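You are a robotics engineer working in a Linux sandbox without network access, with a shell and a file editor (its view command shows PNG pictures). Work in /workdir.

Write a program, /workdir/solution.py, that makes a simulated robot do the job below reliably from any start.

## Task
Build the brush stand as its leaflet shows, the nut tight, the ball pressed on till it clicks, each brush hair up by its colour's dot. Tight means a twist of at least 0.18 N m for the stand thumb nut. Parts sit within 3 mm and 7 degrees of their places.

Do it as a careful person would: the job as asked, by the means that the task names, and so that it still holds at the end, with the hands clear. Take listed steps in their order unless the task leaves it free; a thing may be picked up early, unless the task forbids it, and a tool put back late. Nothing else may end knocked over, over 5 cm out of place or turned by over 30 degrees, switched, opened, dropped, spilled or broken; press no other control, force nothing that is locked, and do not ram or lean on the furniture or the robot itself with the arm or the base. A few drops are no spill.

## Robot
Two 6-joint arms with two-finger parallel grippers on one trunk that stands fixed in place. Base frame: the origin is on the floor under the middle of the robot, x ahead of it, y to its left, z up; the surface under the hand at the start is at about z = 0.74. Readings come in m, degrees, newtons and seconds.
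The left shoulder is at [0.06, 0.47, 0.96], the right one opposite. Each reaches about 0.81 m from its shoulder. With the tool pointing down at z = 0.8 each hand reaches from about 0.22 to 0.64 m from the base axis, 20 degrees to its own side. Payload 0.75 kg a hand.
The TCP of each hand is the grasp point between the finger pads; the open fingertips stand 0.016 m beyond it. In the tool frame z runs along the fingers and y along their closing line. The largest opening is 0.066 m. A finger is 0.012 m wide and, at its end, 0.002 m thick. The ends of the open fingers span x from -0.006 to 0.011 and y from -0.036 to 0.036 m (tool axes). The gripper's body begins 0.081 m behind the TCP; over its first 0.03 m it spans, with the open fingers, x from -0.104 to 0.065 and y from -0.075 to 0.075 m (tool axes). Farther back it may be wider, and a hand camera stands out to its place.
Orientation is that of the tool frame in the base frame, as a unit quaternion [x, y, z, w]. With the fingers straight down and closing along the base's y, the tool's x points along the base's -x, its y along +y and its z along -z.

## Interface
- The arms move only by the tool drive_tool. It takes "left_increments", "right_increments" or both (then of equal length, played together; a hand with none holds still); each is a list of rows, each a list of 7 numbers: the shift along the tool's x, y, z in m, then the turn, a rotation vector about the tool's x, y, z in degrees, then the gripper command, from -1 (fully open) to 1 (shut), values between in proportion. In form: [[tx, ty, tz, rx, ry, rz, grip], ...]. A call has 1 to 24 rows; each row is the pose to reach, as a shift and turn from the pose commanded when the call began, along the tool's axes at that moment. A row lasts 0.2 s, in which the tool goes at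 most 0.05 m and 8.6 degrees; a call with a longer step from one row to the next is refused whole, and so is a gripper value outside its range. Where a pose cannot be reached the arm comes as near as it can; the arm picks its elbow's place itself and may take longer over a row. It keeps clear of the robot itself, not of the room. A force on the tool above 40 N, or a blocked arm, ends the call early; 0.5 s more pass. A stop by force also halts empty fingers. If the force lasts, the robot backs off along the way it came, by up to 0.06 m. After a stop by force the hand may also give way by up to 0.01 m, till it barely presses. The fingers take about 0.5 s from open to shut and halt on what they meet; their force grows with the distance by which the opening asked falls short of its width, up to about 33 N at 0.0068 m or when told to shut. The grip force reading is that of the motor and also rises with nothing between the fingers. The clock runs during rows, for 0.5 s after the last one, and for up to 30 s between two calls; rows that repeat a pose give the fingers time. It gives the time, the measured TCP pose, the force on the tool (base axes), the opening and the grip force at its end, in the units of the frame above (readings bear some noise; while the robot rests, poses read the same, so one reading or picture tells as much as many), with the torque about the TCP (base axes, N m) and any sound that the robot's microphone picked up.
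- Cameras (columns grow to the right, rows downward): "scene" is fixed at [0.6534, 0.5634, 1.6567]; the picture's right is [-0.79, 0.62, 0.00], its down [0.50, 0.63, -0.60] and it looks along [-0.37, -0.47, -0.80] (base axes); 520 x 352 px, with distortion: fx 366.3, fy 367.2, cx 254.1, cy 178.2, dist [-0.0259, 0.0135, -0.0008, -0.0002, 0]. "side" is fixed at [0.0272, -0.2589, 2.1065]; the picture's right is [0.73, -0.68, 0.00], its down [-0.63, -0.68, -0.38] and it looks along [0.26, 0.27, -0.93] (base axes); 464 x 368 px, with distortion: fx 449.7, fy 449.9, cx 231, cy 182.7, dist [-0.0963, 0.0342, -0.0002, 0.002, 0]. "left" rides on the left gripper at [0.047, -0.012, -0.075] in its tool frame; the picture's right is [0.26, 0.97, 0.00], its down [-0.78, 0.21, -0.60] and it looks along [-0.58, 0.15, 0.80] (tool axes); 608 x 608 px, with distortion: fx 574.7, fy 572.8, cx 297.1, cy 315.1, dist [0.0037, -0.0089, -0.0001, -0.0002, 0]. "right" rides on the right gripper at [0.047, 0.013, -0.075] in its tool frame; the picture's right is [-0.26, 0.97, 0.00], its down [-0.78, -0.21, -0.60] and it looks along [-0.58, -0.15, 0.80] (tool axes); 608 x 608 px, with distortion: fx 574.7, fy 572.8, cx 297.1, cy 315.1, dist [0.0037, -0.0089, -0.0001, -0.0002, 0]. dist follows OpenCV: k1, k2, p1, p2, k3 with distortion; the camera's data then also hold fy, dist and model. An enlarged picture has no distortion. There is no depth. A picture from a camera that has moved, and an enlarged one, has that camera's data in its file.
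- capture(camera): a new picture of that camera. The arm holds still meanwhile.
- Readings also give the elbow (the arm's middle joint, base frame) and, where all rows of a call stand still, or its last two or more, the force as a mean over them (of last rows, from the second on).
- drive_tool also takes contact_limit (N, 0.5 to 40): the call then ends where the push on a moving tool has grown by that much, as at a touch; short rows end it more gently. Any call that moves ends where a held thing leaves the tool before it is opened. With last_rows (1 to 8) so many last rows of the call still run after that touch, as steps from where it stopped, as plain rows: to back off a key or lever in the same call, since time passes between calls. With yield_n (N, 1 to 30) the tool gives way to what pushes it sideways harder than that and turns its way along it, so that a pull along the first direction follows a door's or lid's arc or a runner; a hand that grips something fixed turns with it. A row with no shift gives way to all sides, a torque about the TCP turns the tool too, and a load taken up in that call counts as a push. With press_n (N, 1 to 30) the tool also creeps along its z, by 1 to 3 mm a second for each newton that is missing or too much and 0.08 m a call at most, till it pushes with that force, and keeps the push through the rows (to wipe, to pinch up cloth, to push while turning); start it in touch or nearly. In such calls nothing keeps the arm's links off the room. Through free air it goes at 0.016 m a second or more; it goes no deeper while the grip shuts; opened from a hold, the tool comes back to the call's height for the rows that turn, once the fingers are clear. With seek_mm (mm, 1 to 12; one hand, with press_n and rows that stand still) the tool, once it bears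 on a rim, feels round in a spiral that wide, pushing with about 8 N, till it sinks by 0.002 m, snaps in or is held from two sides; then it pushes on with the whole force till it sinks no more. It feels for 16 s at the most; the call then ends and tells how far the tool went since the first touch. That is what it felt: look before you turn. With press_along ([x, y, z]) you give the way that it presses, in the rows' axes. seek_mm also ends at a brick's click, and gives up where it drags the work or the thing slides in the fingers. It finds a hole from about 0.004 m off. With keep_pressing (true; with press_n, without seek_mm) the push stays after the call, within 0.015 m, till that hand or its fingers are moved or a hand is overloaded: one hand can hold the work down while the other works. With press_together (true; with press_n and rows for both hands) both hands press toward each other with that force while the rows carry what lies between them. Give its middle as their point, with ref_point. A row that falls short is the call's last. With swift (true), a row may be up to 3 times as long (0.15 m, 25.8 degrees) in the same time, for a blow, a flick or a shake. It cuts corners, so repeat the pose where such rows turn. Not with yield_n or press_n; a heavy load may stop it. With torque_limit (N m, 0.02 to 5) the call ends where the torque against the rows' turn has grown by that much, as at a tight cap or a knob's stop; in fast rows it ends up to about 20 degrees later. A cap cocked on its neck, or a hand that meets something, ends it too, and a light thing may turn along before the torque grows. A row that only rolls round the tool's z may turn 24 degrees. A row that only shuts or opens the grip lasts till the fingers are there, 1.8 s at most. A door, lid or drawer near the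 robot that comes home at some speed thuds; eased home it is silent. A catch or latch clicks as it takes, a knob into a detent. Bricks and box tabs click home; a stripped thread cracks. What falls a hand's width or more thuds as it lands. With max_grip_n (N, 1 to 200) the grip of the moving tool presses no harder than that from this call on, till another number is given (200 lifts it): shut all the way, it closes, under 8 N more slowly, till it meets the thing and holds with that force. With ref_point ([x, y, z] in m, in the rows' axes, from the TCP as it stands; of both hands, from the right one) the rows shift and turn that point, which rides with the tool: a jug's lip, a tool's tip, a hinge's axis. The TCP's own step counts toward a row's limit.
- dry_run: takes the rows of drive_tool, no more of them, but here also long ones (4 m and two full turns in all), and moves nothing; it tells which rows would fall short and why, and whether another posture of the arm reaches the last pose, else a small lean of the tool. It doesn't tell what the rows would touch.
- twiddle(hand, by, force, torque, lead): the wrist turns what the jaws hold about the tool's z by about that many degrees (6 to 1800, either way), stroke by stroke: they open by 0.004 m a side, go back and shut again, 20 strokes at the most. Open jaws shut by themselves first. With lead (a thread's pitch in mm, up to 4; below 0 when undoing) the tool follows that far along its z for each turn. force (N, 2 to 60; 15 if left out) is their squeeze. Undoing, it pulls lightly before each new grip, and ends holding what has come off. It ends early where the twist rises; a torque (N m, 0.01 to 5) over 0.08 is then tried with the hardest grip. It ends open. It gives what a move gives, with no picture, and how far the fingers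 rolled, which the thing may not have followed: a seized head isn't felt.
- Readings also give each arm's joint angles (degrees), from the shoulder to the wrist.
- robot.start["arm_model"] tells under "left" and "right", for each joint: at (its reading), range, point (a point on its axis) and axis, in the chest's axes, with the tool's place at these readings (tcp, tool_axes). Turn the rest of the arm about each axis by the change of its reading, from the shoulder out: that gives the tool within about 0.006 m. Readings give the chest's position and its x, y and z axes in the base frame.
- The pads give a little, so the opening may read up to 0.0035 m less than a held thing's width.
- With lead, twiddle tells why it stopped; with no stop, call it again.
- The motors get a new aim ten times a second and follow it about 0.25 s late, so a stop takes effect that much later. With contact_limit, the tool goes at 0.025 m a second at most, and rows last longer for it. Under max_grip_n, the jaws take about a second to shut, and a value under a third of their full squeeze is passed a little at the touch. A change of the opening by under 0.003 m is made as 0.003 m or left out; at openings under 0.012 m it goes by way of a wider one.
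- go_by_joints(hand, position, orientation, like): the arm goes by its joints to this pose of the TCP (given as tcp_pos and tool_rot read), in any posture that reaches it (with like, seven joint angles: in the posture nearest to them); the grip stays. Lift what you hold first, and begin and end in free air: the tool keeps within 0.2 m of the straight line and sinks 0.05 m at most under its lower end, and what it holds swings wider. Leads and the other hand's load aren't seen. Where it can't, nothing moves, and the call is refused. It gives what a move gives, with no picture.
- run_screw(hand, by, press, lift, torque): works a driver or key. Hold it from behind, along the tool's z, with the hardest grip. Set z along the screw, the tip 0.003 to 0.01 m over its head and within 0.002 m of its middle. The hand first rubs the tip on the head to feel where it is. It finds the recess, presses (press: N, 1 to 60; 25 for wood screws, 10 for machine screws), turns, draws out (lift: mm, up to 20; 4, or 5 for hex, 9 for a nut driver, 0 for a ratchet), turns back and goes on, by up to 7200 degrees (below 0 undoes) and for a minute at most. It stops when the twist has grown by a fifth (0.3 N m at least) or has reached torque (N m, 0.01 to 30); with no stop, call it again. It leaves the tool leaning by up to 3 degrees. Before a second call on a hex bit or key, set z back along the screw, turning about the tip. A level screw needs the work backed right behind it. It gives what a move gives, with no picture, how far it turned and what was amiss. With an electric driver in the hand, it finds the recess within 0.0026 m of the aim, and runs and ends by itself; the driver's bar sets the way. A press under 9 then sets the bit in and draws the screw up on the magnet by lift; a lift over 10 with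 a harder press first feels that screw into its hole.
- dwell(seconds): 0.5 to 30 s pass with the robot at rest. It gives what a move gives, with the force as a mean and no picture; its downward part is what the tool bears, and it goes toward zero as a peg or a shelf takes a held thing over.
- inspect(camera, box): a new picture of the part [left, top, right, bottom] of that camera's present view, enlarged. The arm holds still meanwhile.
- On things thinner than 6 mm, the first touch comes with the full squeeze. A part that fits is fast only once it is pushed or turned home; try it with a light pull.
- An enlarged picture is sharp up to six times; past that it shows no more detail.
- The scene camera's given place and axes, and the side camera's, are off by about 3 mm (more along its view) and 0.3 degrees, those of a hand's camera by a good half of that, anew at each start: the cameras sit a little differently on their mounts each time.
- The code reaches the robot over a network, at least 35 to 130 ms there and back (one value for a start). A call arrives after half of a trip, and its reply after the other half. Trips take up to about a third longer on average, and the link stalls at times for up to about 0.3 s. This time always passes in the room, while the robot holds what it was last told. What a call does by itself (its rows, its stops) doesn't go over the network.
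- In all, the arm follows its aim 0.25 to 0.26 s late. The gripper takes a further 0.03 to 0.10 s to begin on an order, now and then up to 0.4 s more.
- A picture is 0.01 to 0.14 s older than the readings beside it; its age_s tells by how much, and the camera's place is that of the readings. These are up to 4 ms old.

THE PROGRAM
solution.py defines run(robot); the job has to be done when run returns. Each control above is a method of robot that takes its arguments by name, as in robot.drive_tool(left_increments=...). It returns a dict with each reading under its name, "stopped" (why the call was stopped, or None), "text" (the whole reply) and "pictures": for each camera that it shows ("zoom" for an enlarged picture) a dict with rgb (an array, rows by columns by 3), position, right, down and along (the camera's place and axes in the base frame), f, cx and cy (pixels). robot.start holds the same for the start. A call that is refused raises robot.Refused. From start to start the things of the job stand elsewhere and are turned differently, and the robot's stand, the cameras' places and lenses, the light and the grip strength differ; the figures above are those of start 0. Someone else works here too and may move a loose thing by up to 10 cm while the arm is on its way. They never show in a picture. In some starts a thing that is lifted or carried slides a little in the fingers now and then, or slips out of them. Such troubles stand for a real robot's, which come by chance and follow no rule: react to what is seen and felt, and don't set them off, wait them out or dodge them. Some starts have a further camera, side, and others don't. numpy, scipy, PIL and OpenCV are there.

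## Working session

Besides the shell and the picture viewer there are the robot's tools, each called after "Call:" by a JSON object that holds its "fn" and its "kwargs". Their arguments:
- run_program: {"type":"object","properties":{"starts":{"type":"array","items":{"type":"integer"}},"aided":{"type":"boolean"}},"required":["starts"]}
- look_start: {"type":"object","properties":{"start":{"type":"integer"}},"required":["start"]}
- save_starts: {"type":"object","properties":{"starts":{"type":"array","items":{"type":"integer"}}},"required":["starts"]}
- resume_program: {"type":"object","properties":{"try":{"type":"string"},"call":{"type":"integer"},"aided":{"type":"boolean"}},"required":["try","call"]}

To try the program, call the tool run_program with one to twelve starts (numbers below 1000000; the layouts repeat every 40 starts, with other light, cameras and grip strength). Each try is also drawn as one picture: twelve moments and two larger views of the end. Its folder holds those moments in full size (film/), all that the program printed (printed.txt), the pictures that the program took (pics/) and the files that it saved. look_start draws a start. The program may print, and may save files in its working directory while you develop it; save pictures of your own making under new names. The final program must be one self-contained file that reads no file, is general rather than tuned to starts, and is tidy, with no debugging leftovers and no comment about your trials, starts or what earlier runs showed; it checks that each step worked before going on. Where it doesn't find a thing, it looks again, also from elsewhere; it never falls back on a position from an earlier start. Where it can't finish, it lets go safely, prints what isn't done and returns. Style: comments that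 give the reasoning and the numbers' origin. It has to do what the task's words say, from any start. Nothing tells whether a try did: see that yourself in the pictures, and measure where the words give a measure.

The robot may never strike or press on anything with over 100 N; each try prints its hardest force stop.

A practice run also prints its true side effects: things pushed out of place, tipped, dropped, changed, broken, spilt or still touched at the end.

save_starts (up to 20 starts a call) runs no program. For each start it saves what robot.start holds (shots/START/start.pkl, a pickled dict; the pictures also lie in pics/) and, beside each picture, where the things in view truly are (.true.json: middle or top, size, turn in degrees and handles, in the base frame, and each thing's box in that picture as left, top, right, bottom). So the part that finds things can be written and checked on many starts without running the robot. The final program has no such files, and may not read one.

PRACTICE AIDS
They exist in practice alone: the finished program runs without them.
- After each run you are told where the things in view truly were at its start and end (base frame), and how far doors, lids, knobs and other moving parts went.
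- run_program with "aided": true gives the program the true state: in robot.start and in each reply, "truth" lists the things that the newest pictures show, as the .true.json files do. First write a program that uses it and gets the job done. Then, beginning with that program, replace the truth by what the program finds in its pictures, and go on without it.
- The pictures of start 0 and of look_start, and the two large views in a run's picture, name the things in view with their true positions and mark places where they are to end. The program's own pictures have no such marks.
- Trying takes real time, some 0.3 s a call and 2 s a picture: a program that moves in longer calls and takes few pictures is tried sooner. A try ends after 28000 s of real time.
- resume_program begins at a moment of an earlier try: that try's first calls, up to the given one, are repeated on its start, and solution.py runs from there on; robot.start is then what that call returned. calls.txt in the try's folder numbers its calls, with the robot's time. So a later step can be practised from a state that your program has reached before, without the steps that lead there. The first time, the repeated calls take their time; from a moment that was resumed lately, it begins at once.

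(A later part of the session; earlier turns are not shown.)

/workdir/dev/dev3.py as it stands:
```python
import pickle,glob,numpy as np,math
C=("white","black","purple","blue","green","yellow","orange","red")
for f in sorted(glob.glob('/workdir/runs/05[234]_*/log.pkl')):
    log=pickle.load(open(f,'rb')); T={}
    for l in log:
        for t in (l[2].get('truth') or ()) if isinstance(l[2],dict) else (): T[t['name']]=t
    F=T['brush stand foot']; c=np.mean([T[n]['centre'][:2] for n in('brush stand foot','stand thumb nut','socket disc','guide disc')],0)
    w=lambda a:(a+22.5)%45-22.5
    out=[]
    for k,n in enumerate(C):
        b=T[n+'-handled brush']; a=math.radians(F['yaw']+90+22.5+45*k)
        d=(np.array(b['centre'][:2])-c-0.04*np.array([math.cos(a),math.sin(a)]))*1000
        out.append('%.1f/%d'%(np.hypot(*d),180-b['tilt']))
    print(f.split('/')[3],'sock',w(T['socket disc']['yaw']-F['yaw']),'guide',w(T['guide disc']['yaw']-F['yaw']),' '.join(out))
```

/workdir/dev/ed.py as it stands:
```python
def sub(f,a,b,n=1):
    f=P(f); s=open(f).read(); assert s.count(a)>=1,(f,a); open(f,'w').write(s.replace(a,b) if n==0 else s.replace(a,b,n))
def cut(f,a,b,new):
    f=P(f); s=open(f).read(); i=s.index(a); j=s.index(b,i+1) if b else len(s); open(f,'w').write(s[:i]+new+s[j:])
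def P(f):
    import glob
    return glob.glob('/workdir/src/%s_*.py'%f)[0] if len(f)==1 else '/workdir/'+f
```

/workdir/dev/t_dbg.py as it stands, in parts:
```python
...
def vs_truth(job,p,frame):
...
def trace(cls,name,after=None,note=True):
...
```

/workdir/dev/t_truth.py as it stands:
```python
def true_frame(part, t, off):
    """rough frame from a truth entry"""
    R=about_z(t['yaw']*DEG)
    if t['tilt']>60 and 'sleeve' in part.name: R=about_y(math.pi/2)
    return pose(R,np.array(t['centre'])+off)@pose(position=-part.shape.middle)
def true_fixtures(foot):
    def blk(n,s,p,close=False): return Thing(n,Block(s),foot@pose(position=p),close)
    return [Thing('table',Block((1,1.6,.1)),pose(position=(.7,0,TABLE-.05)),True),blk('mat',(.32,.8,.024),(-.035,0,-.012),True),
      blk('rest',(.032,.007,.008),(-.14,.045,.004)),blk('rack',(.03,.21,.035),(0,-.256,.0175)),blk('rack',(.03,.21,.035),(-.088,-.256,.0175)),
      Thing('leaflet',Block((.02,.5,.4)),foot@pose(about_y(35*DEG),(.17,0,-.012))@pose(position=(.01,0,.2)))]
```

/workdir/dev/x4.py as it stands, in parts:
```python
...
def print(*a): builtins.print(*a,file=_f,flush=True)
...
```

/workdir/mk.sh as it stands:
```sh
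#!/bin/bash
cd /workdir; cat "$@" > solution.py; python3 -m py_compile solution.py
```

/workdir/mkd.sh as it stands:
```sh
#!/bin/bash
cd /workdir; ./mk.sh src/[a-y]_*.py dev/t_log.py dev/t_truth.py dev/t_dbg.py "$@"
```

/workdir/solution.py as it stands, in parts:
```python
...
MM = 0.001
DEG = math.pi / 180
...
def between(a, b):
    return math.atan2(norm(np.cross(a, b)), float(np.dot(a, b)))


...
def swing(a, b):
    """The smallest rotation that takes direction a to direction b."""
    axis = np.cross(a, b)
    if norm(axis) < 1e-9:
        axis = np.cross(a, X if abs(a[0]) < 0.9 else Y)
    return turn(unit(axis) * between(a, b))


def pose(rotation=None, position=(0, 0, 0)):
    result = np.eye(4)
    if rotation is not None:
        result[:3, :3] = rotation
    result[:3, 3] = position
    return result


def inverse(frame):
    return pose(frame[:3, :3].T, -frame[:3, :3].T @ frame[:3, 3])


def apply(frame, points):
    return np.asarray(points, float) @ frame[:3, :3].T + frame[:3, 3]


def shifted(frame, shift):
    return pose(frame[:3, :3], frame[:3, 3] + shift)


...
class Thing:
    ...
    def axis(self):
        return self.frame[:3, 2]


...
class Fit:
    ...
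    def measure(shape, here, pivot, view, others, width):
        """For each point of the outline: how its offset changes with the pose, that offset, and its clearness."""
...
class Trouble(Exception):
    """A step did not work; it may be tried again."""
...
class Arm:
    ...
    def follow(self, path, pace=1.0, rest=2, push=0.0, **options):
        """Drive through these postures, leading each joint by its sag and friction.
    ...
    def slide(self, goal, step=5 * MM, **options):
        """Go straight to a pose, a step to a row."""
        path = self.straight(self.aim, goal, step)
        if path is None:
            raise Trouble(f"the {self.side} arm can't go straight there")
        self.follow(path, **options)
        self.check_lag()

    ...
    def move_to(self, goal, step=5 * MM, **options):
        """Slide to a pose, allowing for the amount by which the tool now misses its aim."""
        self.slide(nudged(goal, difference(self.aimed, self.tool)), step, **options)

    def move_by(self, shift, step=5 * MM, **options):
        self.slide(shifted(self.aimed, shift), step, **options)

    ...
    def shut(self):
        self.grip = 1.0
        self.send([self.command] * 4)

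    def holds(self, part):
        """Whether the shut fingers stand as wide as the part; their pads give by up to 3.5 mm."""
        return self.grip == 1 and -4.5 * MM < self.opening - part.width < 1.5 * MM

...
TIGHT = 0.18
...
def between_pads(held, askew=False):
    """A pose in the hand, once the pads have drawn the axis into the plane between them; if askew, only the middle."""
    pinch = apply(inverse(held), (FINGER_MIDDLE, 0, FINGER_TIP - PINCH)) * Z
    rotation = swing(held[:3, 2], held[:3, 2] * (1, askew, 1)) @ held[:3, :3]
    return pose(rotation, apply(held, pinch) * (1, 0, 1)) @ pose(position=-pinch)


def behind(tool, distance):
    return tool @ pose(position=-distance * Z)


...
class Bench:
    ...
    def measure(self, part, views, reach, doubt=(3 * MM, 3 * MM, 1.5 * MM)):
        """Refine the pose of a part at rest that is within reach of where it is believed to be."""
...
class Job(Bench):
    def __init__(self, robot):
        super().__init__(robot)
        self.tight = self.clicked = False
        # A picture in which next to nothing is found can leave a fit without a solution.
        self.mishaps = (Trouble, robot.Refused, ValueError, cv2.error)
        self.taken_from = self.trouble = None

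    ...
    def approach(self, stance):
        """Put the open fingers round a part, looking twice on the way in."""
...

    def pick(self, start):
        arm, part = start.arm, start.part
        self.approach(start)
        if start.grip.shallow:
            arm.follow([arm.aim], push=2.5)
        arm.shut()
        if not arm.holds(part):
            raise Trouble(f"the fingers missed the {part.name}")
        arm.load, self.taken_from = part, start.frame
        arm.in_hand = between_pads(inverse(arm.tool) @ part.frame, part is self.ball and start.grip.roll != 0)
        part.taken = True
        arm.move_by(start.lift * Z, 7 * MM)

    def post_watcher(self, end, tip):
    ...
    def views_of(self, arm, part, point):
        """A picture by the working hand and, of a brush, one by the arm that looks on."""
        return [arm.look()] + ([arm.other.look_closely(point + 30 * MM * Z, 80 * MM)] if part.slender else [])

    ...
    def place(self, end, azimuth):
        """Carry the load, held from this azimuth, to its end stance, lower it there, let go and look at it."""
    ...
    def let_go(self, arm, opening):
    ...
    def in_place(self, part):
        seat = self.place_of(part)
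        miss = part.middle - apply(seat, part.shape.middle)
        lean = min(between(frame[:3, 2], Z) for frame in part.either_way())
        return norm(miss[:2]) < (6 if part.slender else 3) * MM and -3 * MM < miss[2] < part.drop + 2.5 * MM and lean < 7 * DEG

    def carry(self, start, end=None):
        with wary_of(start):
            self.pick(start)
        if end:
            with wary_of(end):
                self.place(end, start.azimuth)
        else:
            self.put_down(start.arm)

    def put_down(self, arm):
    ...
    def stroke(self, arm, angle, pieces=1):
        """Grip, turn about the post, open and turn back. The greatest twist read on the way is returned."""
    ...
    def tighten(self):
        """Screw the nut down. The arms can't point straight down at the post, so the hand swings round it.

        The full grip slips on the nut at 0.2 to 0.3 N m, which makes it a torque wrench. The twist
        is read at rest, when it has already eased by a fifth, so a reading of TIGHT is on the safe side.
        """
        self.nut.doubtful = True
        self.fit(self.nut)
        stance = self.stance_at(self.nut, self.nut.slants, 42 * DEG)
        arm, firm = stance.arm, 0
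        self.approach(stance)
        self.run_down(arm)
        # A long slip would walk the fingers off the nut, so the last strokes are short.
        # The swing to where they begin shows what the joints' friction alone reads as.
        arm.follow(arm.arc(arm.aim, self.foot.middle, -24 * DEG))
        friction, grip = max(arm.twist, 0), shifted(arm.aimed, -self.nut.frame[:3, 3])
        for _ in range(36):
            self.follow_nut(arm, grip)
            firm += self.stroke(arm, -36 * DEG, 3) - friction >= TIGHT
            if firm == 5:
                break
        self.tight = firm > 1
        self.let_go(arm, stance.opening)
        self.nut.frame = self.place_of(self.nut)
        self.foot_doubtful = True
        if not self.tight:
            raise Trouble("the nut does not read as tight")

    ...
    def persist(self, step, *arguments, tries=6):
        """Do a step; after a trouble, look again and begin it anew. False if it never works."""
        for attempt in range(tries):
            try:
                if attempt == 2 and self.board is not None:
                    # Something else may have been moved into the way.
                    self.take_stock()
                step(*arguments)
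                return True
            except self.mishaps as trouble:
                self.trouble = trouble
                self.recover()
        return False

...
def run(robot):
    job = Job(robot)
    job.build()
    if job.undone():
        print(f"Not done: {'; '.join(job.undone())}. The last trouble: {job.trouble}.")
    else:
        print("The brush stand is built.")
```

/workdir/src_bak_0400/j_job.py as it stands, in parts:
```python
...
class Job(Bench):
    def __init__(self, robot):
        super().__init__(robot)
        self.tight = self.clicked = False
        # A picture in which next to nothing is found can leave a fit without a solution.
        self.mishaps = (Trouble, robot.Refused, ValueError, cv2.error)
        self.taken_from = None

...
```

```bash
cd /workdir && cat src/h_planning.py
```

```text
# ---------------------------------------------------------------------------
# Choosing an arm and a grip that suit both ends of a move
# ---------------------------------------------------------------------------

# The pads pinch a part's axis 6 mm behind the fingertips.
PINCH = 6 * MM
# From this far back along the fingers the camera sees a part above the fingertips.
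BACK_OFF = 45 * MM

# slant is the angle in degrees between the fingers and the part's axis, and floor the
# height in the part of the fingertips' lower corner. In a shallow grip that corner
# stays 1.3 mm inside the part's outline, so that one lying flat can be taken.
# Only the ball can be held with a roll, the pads not square to its axis.
Grip = collections.namedtuple("Grip", "slant floor shallow roll", defaults=[0])


@functools.lru_cache(maxsize=50000)
def holding(part, azimuth, grip):
    """The tool's pose in the frame of a part that it holds from this azimuth."""
    sine, cosine = abs(math.sin(grip.slant * DEG)), abs(math.cos(grip.slant * DEG))
    depth, floor = PINCH, grip.floor
    if grip.shallow and part.slender:
        depth = (np.interp(floor, *part.shape.profile.T[::-1]) - 1.3 * MM - 5.6 * MM * cosine) / max(sine, 0.5)
    elif grip.shallow and abs(grip.slant) < 70:
        floor = max(floor, 1.3 * MM)
    pinch = pose(tool_axes(azimuth * DEG, grip.slant * DEG, grip.roll * DEG), (floor + depth * cosine + 5.6 * MM * sine) * Z)
    return pinch @ pose(position=(-FINGER_MIDDLE, 0, depth - FINGER_TIP))


def grip_of(in_hand):
    """The azimuth and grip nearest to how a part sits in the hand."""
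    tool = inverse(in_hand)
    sense = 1 if np.cross(tool[:3, 2], tool[:3, 1])[2] > 0 else -1
    if abs(tool[2, 1]) < 0.15:
        azimuth, roll = heading(tool[:, 1]) - math.pi / 2, 0
    else:
        azimuth, roll = heading(sense * tool[:, 2]), math.atan(-tool[2, 1] / tool[2, 0])
    slant = math.atan2(tool[:3, 2] @ level(azimuth), -tool[2, 2])
    height = apply(tool, (FINGER_MIDDLE, 0, FINGER_TIP - PINCH))[2]
    floor = height - PINCH * abs(math.cos(slant)) - 5.6 * MM * abs(math.sin(slant))
    return azimuth / DEG, Grip(slant / DEG, floor, True, roll / DEG)


def between_pads(held, askew=False):
    """A pose in the hand, once the pads have drawn the axis into the plane between them; if askew, only the middle."""
    pinch = apply(inverse(held), (FINGER_MIDDLE, 0, FINGER_TIP - PINCH)) * Z
    rotation = swing(held[:3, 2], held[:3, 2] * (1, askew, 1)) @ held[:3, :3]
    return pose(rotation, apply(held, pinch) * (1, 0, 1)) @ pose(position=-pinch)


def behind(tool, distance):
    return tool @ pose(position=-distance * Z)


def strain(path):
    """How unfit postures are for fine work: near full stretch or a joint's stop, wrist nearly straight or much twisted."""
    path = np.array(path)
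    return (np.interp(path[:, 2].min() / DEG, (24, 34, 60), (7, 1.3, 0)) + np.interp(spare(path) / DEG, (0, 4.7), (7, 0))
            + np.interp(abs(path[:, 4]).min() / DEG, (0, 10, 25), (12.5, 1.5, 0))
            + 0.15 * abs(path[:, 3]).max() + 0.1 * abs(path[:, 5]).max())


class Stance:
    """A posture that holds a part at rest, with the ways from there upward and back along the fingers."""

    def __init__(self, arm, part, frame, azimuth, grip, hold, joints, lift, things):
        self.arm, self.part, self.frame, self.azimuth, self.grip = arm, part, frame, azimuth, grip
        self.hold, self.joints, self.lift, self.things = hold, joints, lift, things
        # What has gone wrong once is better tried in another way.
        self.strain = strain([joints]) + 2 * sum(abs(joints - other).max() < 12 * DEG for other in arm.unlucky)
        self.in_hole = part.slender and frame[2, 2] > 0.9
        self.above = self.behind = self.opening = None

    def crowding(self):
        """The cost of these ways, with the best opening of the fingers; infinite if there is no room.

        It is worked out only when asked for, and sets the ways' ends and the opening.
        """
        arm, tool = self.arm, self.frame @ self.hold
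        # In a shallow grip the fingertips are meant to touch the ground.
        margin = -0.8 * MM if self.grip.shallow else 1 * MM
        # Only the fingers may come close to anything, and only to the ground and to a stand that they work at.
        close = [thing for thing in self.things
                 if isinstance(thing.shape, Slab) or thing.close and norm((thing.frame - self.frame)[:2, 3]) < 0.05]
        strangers, itself = [thing for thing in self.things if thing not in close], Thing("itself", self.part.shape, self.frame)
        # A second thing between the fingers would trap the hand.
        throat = np.array([(*apply(tool, -depth * MM * Z), 8 * MM) for depth in range(15, 70, 10)])
        if gap(arm.balls(self.joints, self.part.width), self.things) < margin or gap(throat, strangers) < 0:
            return math.inf
        up, back = (arm.straight(self.joints, goal, 15 * MM) for goal in (shifted(tool, self.lift * Z), behind(tool, BACK_OFF)))
        if not (up and back):
            return math.inf
        self.above, self.behind, path = up[-1], back[-1], [self.joints, *back, *up]
        firm = [thing for thing in self.things if thing.close]
        least, tightest = math.inf, 4.5 * MM if self.in_hole else margin + 1 * MM
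        for play, cost in ((14 * MM, 0), (7 * MM, 0.7)):
            room = 12 * MM
            for joints in path:
                balls = arm.balls(joints, self.part.width + play)
                room = min(room, gap(balls, strangers), gap(balls[balls[:, 3] > 0], firm) - 3 * MM)
                if room < tightest or gap(balls, [*close, itself]) < margin:
                    break
            else:
                if (cost := cost + 3 * (1 - room / (12 * MM))) < least:
                    least, self.opening = cost, self.part.width + play
            if least <= 0.7:
                break
        extra = strain(path) - strain(path[:1])
        # A standing brush has enough other ways to be choosy.
        return least + extra if self.strain + extra < (6 if self.in_hole else 13) else math.inf

    def needs(self, part, frame):
        """Whether the arm needs the room that a part would take in this pose."""
        things = [Thing(part.name, part.shape, frame)]
        return any(gap(self.arm.balls(joints, self.opening), things) < 12 * MM for joints in (self.joints, self.above, self.behind))


@contextlib.contextmanager
def wary_of(stance):
    """The stance counts as unlucky unless what is done with it comes to its end."""
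    stance.arm.unlucky.append(stance.joints)
    yield
    stance.arm.unlucky.pop()


def headroom(part, frame, things):
    """How far above this pose a part is clear, by 3 mm, of the post or hole that it stands on or in."""
    tops = ground(frame[:3, 3] + grid((18 * MM, 18 * MM), 3 * MM), things)[..., 2]
    return max(tops.max() - apply(frame, part.shape.skin)[:, 2].min(), 0) + 3 * MM


def stances(arms, part, frames, grips):
    """All stances within reach for a part in one of these poses, the fingers level or pointing down."""
    found, things = [], [thing for thing in arms[0].obstacles() if thing is not part]
    for frame in frames:
        lift = max(headroom(part, frame, things) + 14 * MM, 30 * MM)
        for grip, azimuth in itertools.product(grips, range(0, 360, 10)):
            tool = frame @ (hold := holding(part, azimuth, grip))
            if tool[2, 2] < 0.05:
                found += [Stance(arm, part, frame, azimuth, grip, hold, joints, lift, things)
                          for arm in arms for joints in arm.solutions(tool) if spare(joints) > 1 * DEG]
    return found


def last_resort(arms, part):
    """A stance in which the very fingertips get hold of a small part, bred from chance ones; or None.

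    The pads may come askew, for they turn the part square as they shut. Both
    they and the part reach at least 2.5 mm beyond the point that is pinched.
    """
    def judged(arm, spin, values):
        azimuth, tilt, roll, across, depth, height = values = np.clip(values, least, most)
        rotation = tool_axes(heading(part.middle - arm.shoulder) + azimuth * DEG, tilt * DEG, (spin + roll) * DEG)
        tool = (pose(rotation, apply(part.frame, height * Z))
                @ pose(position=(across * MM - FINGER_MIDDLE, 0, depth * MM - FINGER_TIP)))
        askew = 0 if part.shape.smooth else abs(rotation[:, 1] @ part.axis)
        if askew > 0.7 or (joints := arm.reach(tool)) is None or spare(joints) < 1 * DEG:
            return []
        hold, balls = inverse(part.frame) @ tool, arm.balls(joints, part.width + 7 * MM)
        stance = Stance(arm, part, part.frame, *grip_of(inverse(hold)), hold, joints, 30 * MM, things)
        crowding = max(0, 3 - 3 * gap(balls, things) / MM) + max(0, 3 - gap(balls, strangers) / (4 * MM))
        return [(stance.strain + crowding + 12 * askew + 0.4 * (abs(across) - depth), stance, spin, values)]

    things = [thing for thing in arms[0].obstacles() if thing is not part]
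    strangers, chance = [thing for thing in things if not thing.close], np.random.default_rng(0)
    low, high = (part.shape.middle[2],) * 2 if part.shape.smooth else (2.5 * MM, part.shape.height - 2.5 * MM)
    least, most = np.array([(-70, -20, -25, -3.5, 2.5, low), (70, 80, 25, 3.5, 6, high)])
    found = [item for arm, spin in itertools.product(arms, (0, 180))
             for values in chance.uniform(least, most, (4000, 6)) for item in judged(arm, spin, values)]
    for spread in (0.08, 0.06, 0.04, 0.03, 0.02, 0.01):
        found += [item for _, stance, spin, values in sorted(found, key=first)[:40] * 15
                  for item in judged(stance.arm, spin, chance.normal(values, spread * (most - least)))]
    return next((stance for _, stance, _, _ in sorted(found, key=first) if stance.crowding < math.inf), None)


def best_move(starts, ends):
    """The best two stances, one of each, that have the same grip; None if there are none."""
    pairs, alike = [], collections.defaultdict(list)
    for end in ends:
        alike[end.arm, end.grip].append(end)
    for start in starts:
        # A shallow grip holds a brush only weakly, and one that stands has no need of it.
        for end in () if start.in_hole and start.grip.shallow else alike[start.arm, start.grip]:
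            if not start.part.keyed or (start.azimuth - end.azimuth) % 90 == 0:
                effort = 0.5 * start.strain + end.strain + 0.1 * abs(start.joints - end.joints).sum()
                pairs.append((effort + 0.03 * abs(end.grip.slant - end.part.slants[0]), start, end))
    least, best = math.inf, None
    for cost, start, end in sorted(pairs, key=first):
        if cost < least and cost + end.crowding < least and cost + end.crowding + start.crowding < least:
            least, best = cost + end.crowding + start.crowding, (start, end)
    return best


def vantage(arm, points, screens, wish, avoid=()):
    """A posture from which the camera sees these points past the screens.

    wish gives the cost of a direction of view, and avoid is room to be left free.
    """
    target, options, things = np.mean(points, axis=0), [], [*arm.surroundings(), *avoid]
    for distance, azimuth, tilt in itertools.product((0.17, 0.22, 0.28, 0.36), range(-75, 76, 15), (-15, 0, 15, 30, 42)):
        tool = arm.looking(target, distance, heading(target - arm.shoulder) + azimuth * DEG, tilt * DEG)
        if (joints := arm.reach(tool)) is not None and strain([joints]) < 4:
            eye = (tool @ arm.mount)[:3, 3]
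            hidden = np.mean([gap(np.pad(np.linspace(point, eye, 60)[4:], ((0, 0), (0, 1))), screens) < 2 * MM for point in points])
            options.append((wish(unit(target - eye)) + 3 * (distance + hidden) + 0.05 * abs(joints - arm.joints).sum(), joints))
    roomy = (joints for _, joints in sorted(options, key=first) if gap(arm.balls(joints), things) > 20 * MM)
    for joints in itertools.islice(roomy, 4):
        if arm.route(joints) is not None:
            return joints
    raise Trouble(f"the {arm.side} arm has nowhere to look from")
```

```bash
cd /workdir && cp solution.py solution_v1.py && cat > /tmp/e.py <<'E'
from ed import *
sub('j','''    def pick(self, start):
        arm, part = start.arm, start.part
        self.approach(start)
        if start.grip.shallow:
            arm.follow([arm.aim], push=2.5)
        arm.shut()
        if not arm.holds(part):
            raise Trouble(f"the fingers missed the {part.name}")
        arm.load, self.taken_from = part, start.frame
        arm.in_hand = between_pads(inverse(arm.tool) @ part.frame, part is self.ball and start.grip.roll != 0)
        part.taken = True
        arm.move_by(start.lift * Z, 7 * MM)
''','''    def grasp(self, stance):
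        arm, part = stance.arm, stance.part
        arm.shut()
        if not arm.holds(part):
            raise Trouble(f"the fingers missed the {part.name}")
        arm.load, self.taken_from = part, stance.frame
        arm.in_hand = between_pads(inverse(arm.tool) @ part.frame, part is self.ball and stance.grip.roll != 0)
        part.taken = True

    def pick(self, start):
        arm = start.arm
        self.approach(start)
        if start.grip.shallow:
            arm.follow([arm.aim], push=2.5)
        self.grasp(start)
        arm.move_by(start.lift * Z, 7 * MM)
''')
sub('j','''    def carry(self, start, end=None):
''','''    def set_upright(self, end):
        """A brush just let go may keel over by the 1.5 degrees of play in its holes, which takes its middle up to 3 mm out."""
        arm, brush = end.arm, end.part
        for _ in range(4):
            if not (brush.slender and self.in_place(brush) and between(brush.axis, Z) > 0.8 * DEG):
                return
            hold = inverse(arm.in_hand)
            arm.slide(behind(brush.frame @ hold, 14 * MM), 7 * MM)
            self.measure(brush, self.views_of(arm, brush, brush.middle), 2 * MM)
            arm.move_to(brush.frame @ hold)
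            self.grasp(end)
            # Halfway between the discs it still crosses the holes' axis.
            pivot = apply(brush.frame, 28 * MM * Z)
            upright = pose(swing(brush.axis, Z), pivot + 1 * MM * Z) @ shifted(brush.frame, -pivot)
            arm.move_to(upright @ inverse(arm.in_hand))
            self.let_go(arm, end.opening)
            self.measure(brush, self.views_of(arm, brush, brush.middle), 4 * MM)

    def carry(self, start, end=None):
''')
sub('j','''                self.place(end, start.azimuth)
        else:
''','''                self.place(end, start.azimuth)
                self.set_upright(end)
        else:
''')
sub('j','''                self.trouble = trouble
''','''                print(f"Trouble: {trouble}")
''')
sub('j','self.taken_from = self.trouble = None','self.taken_from = None')
sub('z',''' The last trouble: {job.trouble}.''','')
E
./py /tmp/e.py; cat >> dev/t_dbg.py <<'E'
trace(Job,'set_upright',lambda s,r,end,n,**k: n and say('UPRIGHT',end.part.name,n,'calls',vs_truth(s,end.part,end.part.frame)))
E
cat dev/res.py; grep -n "^\[999\]" runs/053_start237/out.txt
```

```text
def resumed(robot):
    robot.start=dict(robot.start,**robot.dwell(seconds=.5))
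    for run,n in CASES:
        log=pickle.load(open('/workdir/runs/%s/log.pkl'%run,'rb'))
        r=[l[2] for l in log if l[0]!='note' and l[2]['call']<=n and 'left_joint angles' in l[2]][-1]
        if all(np.allclose(r[k],robot.start[k],atol=.5) for k in('left_joint angles','right_joint angles')): say('RESUME',run,n); return restore(robot,run,n),run
def main(robot):
    job,run=resumed(robot)
    job.survey=lambda:0; fit=job.fit; job.bring_forward=lambda p:0
    done=[p for p in job.stack[:-2] if p.fitted]
    job.fit=lambda p,*a: None if p in done else fit(p,*a)
    if job.tight: job.tighten=job.true_up=lambda:0; done.append(job.nut)
    if job.clicked: job.press_ball=lambda:0; done.append(job.ball)
    if run in SHORT: job.persist(job.fit,job.nut)
    else: job.build()
    say('UNDONE',job.undone()); print(len(job.undone()),'undone',job.trouble)
277:[999]  locate_stand 0.58 [468.56  24.51]
278:[999] holes ['err [-1.0, 0.0, 0.5] lean 0 yaw 2.1/T0,2', 'err [-1.0, 0.0, 1.0] lean 0 yaw 3.9/T0,4'] 1.8
279:[999] PLAN black brush right slant 45   strain 0.4 0.0 crowd 0.0 0.3  cpu 0
```

```bash
cd /workdir && sed -i 's/,job.trouble)/)/' dev/res.py && cat > dev/cases.py <<'E'
CASES=[('053_start237',999)]; SHORT=[]
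E
./mkd.sh dev/cases.py dev/res.py
```

```text
(no output)
```

Call:
{"fn": "resume_program", "kwargs": {"try": "053_start237", "call": 999, "aided": true}}

```text
start 237: the program ran to its end; ended at 2255 s after 382 calls; force stops 0; side effects: none; picture: runs/057_start237/film.png
truly, at the start (base frame, m): brush stand foot middle [0.467, 0.027, 0.825], turned -90.0 degrees; drip dish middle [0.398, 0.177, 0.76], turned 92.0 degrees; short sleeve middle [0.548, 0.318, 0.759], turned -175.0 degrees; socket disc middle [0.38, 0.417, 0.763], turned -140.0 degrees; long sleeve middle [0.286, 0.111, 0.769], turned 93.0 degrees; guide disc middle [0.542, 0.239, 0.761], turned -177.0 degrees; fibre washer middle [0.327, 0.072, 0.761], turned -90.0 degrees; red-handled brush middle [0.47, -0.202, 0.847], turned -90.0 degrees; orange-handled brush middle [0.38, -0.258, 0.847], turned -90.0 degrees; yellow-handled brush middle [0.468, -0.312, 0.847], turned -90.0 degrees; green-handled brush middle [0.379, -0.146, 0.847], turned -90.0 degrees; blue-handled brush middle [0.38, -0.31, 0.847], turned -90.0 degrees; purple-handled brush middle [0.47, -0.146, 0.847], turned -90.0 degrees; black-handled brush middle [0.38, -0.202, 0.847], turned -90.0 degrees; white-handled brush middle [0.468, -0.256, 0.847], turned -90.0 degrees; stand thumb nut middle [0.327, 0.007, 0.759], turned -90.0 degrees
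truly, at the end (base frame, m): brush stand foot middle [0.467, 0.026, 0.825], turned -88.0 degrees; drip dish middle [0.466, 0.026, 0.774], turned 92.0 degrees; short sleeve middle [0.467, 0.025, 0.789], turned 177.0 degrees; socket disc middle [0.467, 0.026, 0.807], turned 93.0 degrees; long sleeve middle [0.467, 0.026, 0.835], turned 164.0 degrees; guide disc middle [0.467, 0.026, 0.861], turned -176.0 degrees; fibre washer middle [0.466, 0.026, 0.871], turned -131.0 degrees; red-handled brush middle [0.504, 0.013, 0.894], turned -29.0 degrees; orange-handled brush middle [0.484, -0.01, 0.893], turned -29.0 degrees; yellow-handled brush middle [0.454, -0.012, 0.894], turned -132.0 degrees; green-handled brush middle [0.43, 0.008, 0.893], turned -131.0 degrees; blue-handled brush middle [0.429, 0.039, 0.893], turned -126.0 degrees; purple-handled brush middle [0.449, 0.062, 0.893], turned -5.0 degrees; black-handled brush middle [0.48, 0.064, 0.893], turned -19.0 degrees; white-handled brush middle [0.502, 0.043, 0.893], turned -179.0 degrees; stand thumb nut middle [0.467, 0.026, 0.88], turned -165.0 degrees
0 undone
```

```bash
cd /workdir && awk '/lower/{f=1} f{print} /DONE fit/{f=0}' runs/057_start237/out.txt | cut -c1-130; grep -n "TROUBLE\|EXCEPTION" runs/057_start237/out.txt; sed -i "s#'/workdir/runs/05\[234\]_\*/log.pkl'#'/workdir/runs/%s/log.pkl'%sys.argv[1]#; s/^import pickle,glob,/import sys,pickle,glob,/" dev/dev3.py; ./py dev/dev3.py '057_*'; ./py dev/dev4.py '057_*'
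```

```text
[46]   lower True 8 calls -1.1 [ 0.6 -0.6]
[50]   measure 0.97/162 err [-0.2, -0.4, 1.4] lean 0/T180 h 0.4
[50] DONE fit black brush
[86]   lower True 8 calls -2.2 [ 0.4 -0.3]
[90]   measure 0.93/160 err [0.3, -0.0, 0.4] lean 0/T180 h -0.6
[90] DONE fit white brush
[124]   lower True 8 calls -1.8 [ 0.4 -1. ]
[128]   measure 0.98/183 err [-0.9, -0.1, 1.0] lean 0/T180 h -0.0
[128] DONE fit purple brush
[165]   lower True 8 calls -1.1 [1.6 0.7]
[169]   measure 0.93/200 err [-0.9, -0.3, 0.2] lean 1/T179 h 0.2
[172]   measure 0.92/200 err [-0.9, -0.2, 0.0] lean 1/T179 h 0.0
[179]   measure 0.92/199 err [-0.3, -0.1, -0.8] lean 1/T179 h -0.8
[179] UPRIGHT red brush 10 calls err [-0.3, -0.1, -0.8] lean 1/T179
[179] DONE fit red brush
[207]   lower True 8 calls -2.3 [ 1.2 -0.4]
[211]   measure 0.93/188 err [0.1, 0.5, -0.8] lean 2/T178 h -0.7
[214]   measure 0.85/193 err [-0.1, 0.4, -0.7] lean 2/T178 h -0.6
[221]   measure 0.94/187 err [-0.1, -0.5, 2.0] lean 0/T180 h 1.0
[221] UPRIGHT blue brush 10 calls err [-0.1, -0.5, 2.0] lean 0/T180
[221] DONE fit blue brush
[252]   lower True 8 calls -1.9 [ 0.1 -0.3]
[256]   measure 0.93/187 err [-0.1, -0.7, -0.5] lean 2/T178 h -0.5
[259]   measure 0.82/185 err [-0.2, -0.8, -0.5] lean 2/T178 h -0.5
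[266]   measure 0.93/182 err [-1.1, -0.8, 0.8] lean 2/T178 h -0.1
[269]   measure 0.85/184 err [-0.8, -0.8, 0.7] lean 2/T178 h -0.2
[276]   measure 0.92/180 err [-0.8, -0.4, 0.5] lean 0/T180 h 0.5
[276] UPRIGHT orange brush 20 calls err [-0.8, -0.4, 0.5] lean 0/T180
[276] DONE fit orange brush
[306]   lower True 8 calls -1.1 [ 0.8 -0.9]
[310]   measure 0.90/173 err [-0.8, -1.1, 0.4] lean 2/T178 h 0.4
[313]   measure 0.89/176 err [-0.7, -0.4, 0.3] lean 2/T178 h 0.3
[320]   measure 0.90/171 err [-0.2, -0.7, 0.9] lean 0/T180 h -0.1
[320] UPRIGHT green brush 10 calls err [-0.2, -0.7, 0.9] lean 0/T180
[320] DONE fit green brush
[350]   lower True 8 calls -1.4 [1.4 1.1]
[354]   measure 0.96/181 err [-1.1, -0.6, -0.7] lean 1/T178 h -0.7
[357]   measure 0.98/163 err [-1.0, -0.6, -0.9] lean 1/T178 h -0.9
[364]   measure 0.96/178 err [-0.1, 0.2, -1.0] lean 1/T179 h -1.0
[364] UPRIGHT yellow brush 10 calls err [-0.1, 0.2, -1.0] lean 1/T179
[364] DONE fit yellow brush
057_start237 sock 1.0 guide 2.0 1.5/0 1.1/0 1.5/0 1.1/0 1.5/0 1.1/1 0.6/0 1.1/1
057_start237 white 119:1.4/1 121:1.0/0 | blue 294:1.4/1 296:3.2/2 308:1.0/0 | green 436:1.7/1 438:3.1/2 450:1.4/1 452:0.4/0 513:1.5/0 | yellow 500:2.6/1 502:3.5/2 514:1.1/1 | orange 359:1.0/0 361:3.2/2 373:2.4/1 375:4.6/2 385:3.8/3 386:2.0/1 388:1.0/0 | red 232:1.0/1
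```

```bash
cd /workdir && cat > /tmp/e.py <<'E'
from ed import *
sub('j','arm, firm = stance.arm, 0','arm, twists = stance.arm, []')
sub('j','''            firm += self.stroke(arm, -36 * DEG, 3) - friction >= TIGHT
            if firm == 5:
                break
        self.tight = firm > 1
''','''            twists.append(self.stroke(arm, -36 * DEG, 3) - friction)
            if sum(twist >= TIGHT for twist in twists) == 5:
                break
        # One high reading may be noise, so the second highest counts.
        twist = sorted(twists)[-2]
        print(f"The nut took a twist of {twist:.2f} N m.")
        self.tight = twist >= TIGHT
''')
E
./py /tmp/e.py && ./mk.sh src/*.py && diff solution_v1.py solution.py
```

```text
2137c2137
<         self.taken_from = self.trouble = None
---
>         self.taken_from = None
2279,2283c2279,2280
<     def pick(self, start):
<         arm, part = start.arm, start.part
<         self.approach(start)
<         if start.grip.shallow:
<             arm.follow([arm.aim], push=2.5)
---
>     def grasp(self, stance):
>         arm, part = stance.arm, stance.part
2287,2288c2284,2285
<         arm.load, self.taken_from = part, start.frame
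<         arm.in_hand = between_pads(inverse(arm.tool) @ part.frame, part is self.ball and start.grip.roll != 0)
---
>         arm.load, self.taken_from = part, stance.frame
>         arm.in_hand = between_pads(inverse(arm.tool) @ part.frame, part is self.ball and stance.grip.roll != 0)
2289a2287,2293
> 
>     def pick(self, start):
>         arm = start.arm
>         self.approach(start)
>         if start.grip.shallow:
>             arm.follow([arm.aim], push=2.5)
>         self.grasp(start)
2392a2397,2414
>     def set_upright(self, end):
>         """A brush just let go may keel over by the 1.5 degrees of play in its holes, which takes its middle up to 3 mm out."""
>         arm, brush = end.arm, end.part
>         for _ in range(4):
>             if not (brush.slender and self.in_place(brush) and between(brush.axis, Z) > 0.8 * DEG):
>                 return
>             hold = inverse(arm.in_hand)
>             arm.slide(behind(brush.frame @ hold, 14 * MM), 7 * MM)
>             self.measure(brush, self.views_of(arm, brush, brush.middle), 2 * MM)
>             arm.move_to(brush.frame @ hold)
>             self.grasp(end)
>             # Halfway between the discs it still crosses the holes' axis.
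>             pivot = apply(brush.frame, 28 * MM * Z)
>             upright = pose(swing(brush.axis, Z), pivot + 1 * MM * Z) @ shifted(brush.frame, -pivot)
>             arm.move_to(upright @ inverse(arm.in_hand))
>             self.let_go(arm, end.opening)
>             self.measure(brush, self.views_of(arm, brush, brush.middle), 4 * MM)
> 
2398a2421
>                 self.set_upright(end)
2524c2547
<         arm, firm = stance.arm, 0
---
>         arm, twists = stance.arm, []
2533,2534c2556,2557
<             firm += self.stroke(arm, -36 * DEG, 3) - friction >= TIGHT
<             if firm == 5:
---
>             twists.append(self.stroke(arm, -36 * DEG, 3) - friction)
>             if sum(twist >= TIGHT for twist in twists) == 5:
2536c2559,2562
<         self.tight = firm > 1
---
>         # One high reading may be noise, so the second highest counts.
>         twist = sorted(twists)[-2]
>         print(f"The nut took a twist of {twist:.2f} N m.")
>         self.tight = twist >= TIGHT
2631c2657
<                 self.trouble = trouble
---
>                 print(f"Trouble: {trouble}")
2671c2697
<         print(f"Not done: {'; '.join(job.undone())}. The last trouble: {job.trouble}.")
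---
>         print(f"Not done: {'; '.join(job.undone())}.")
```

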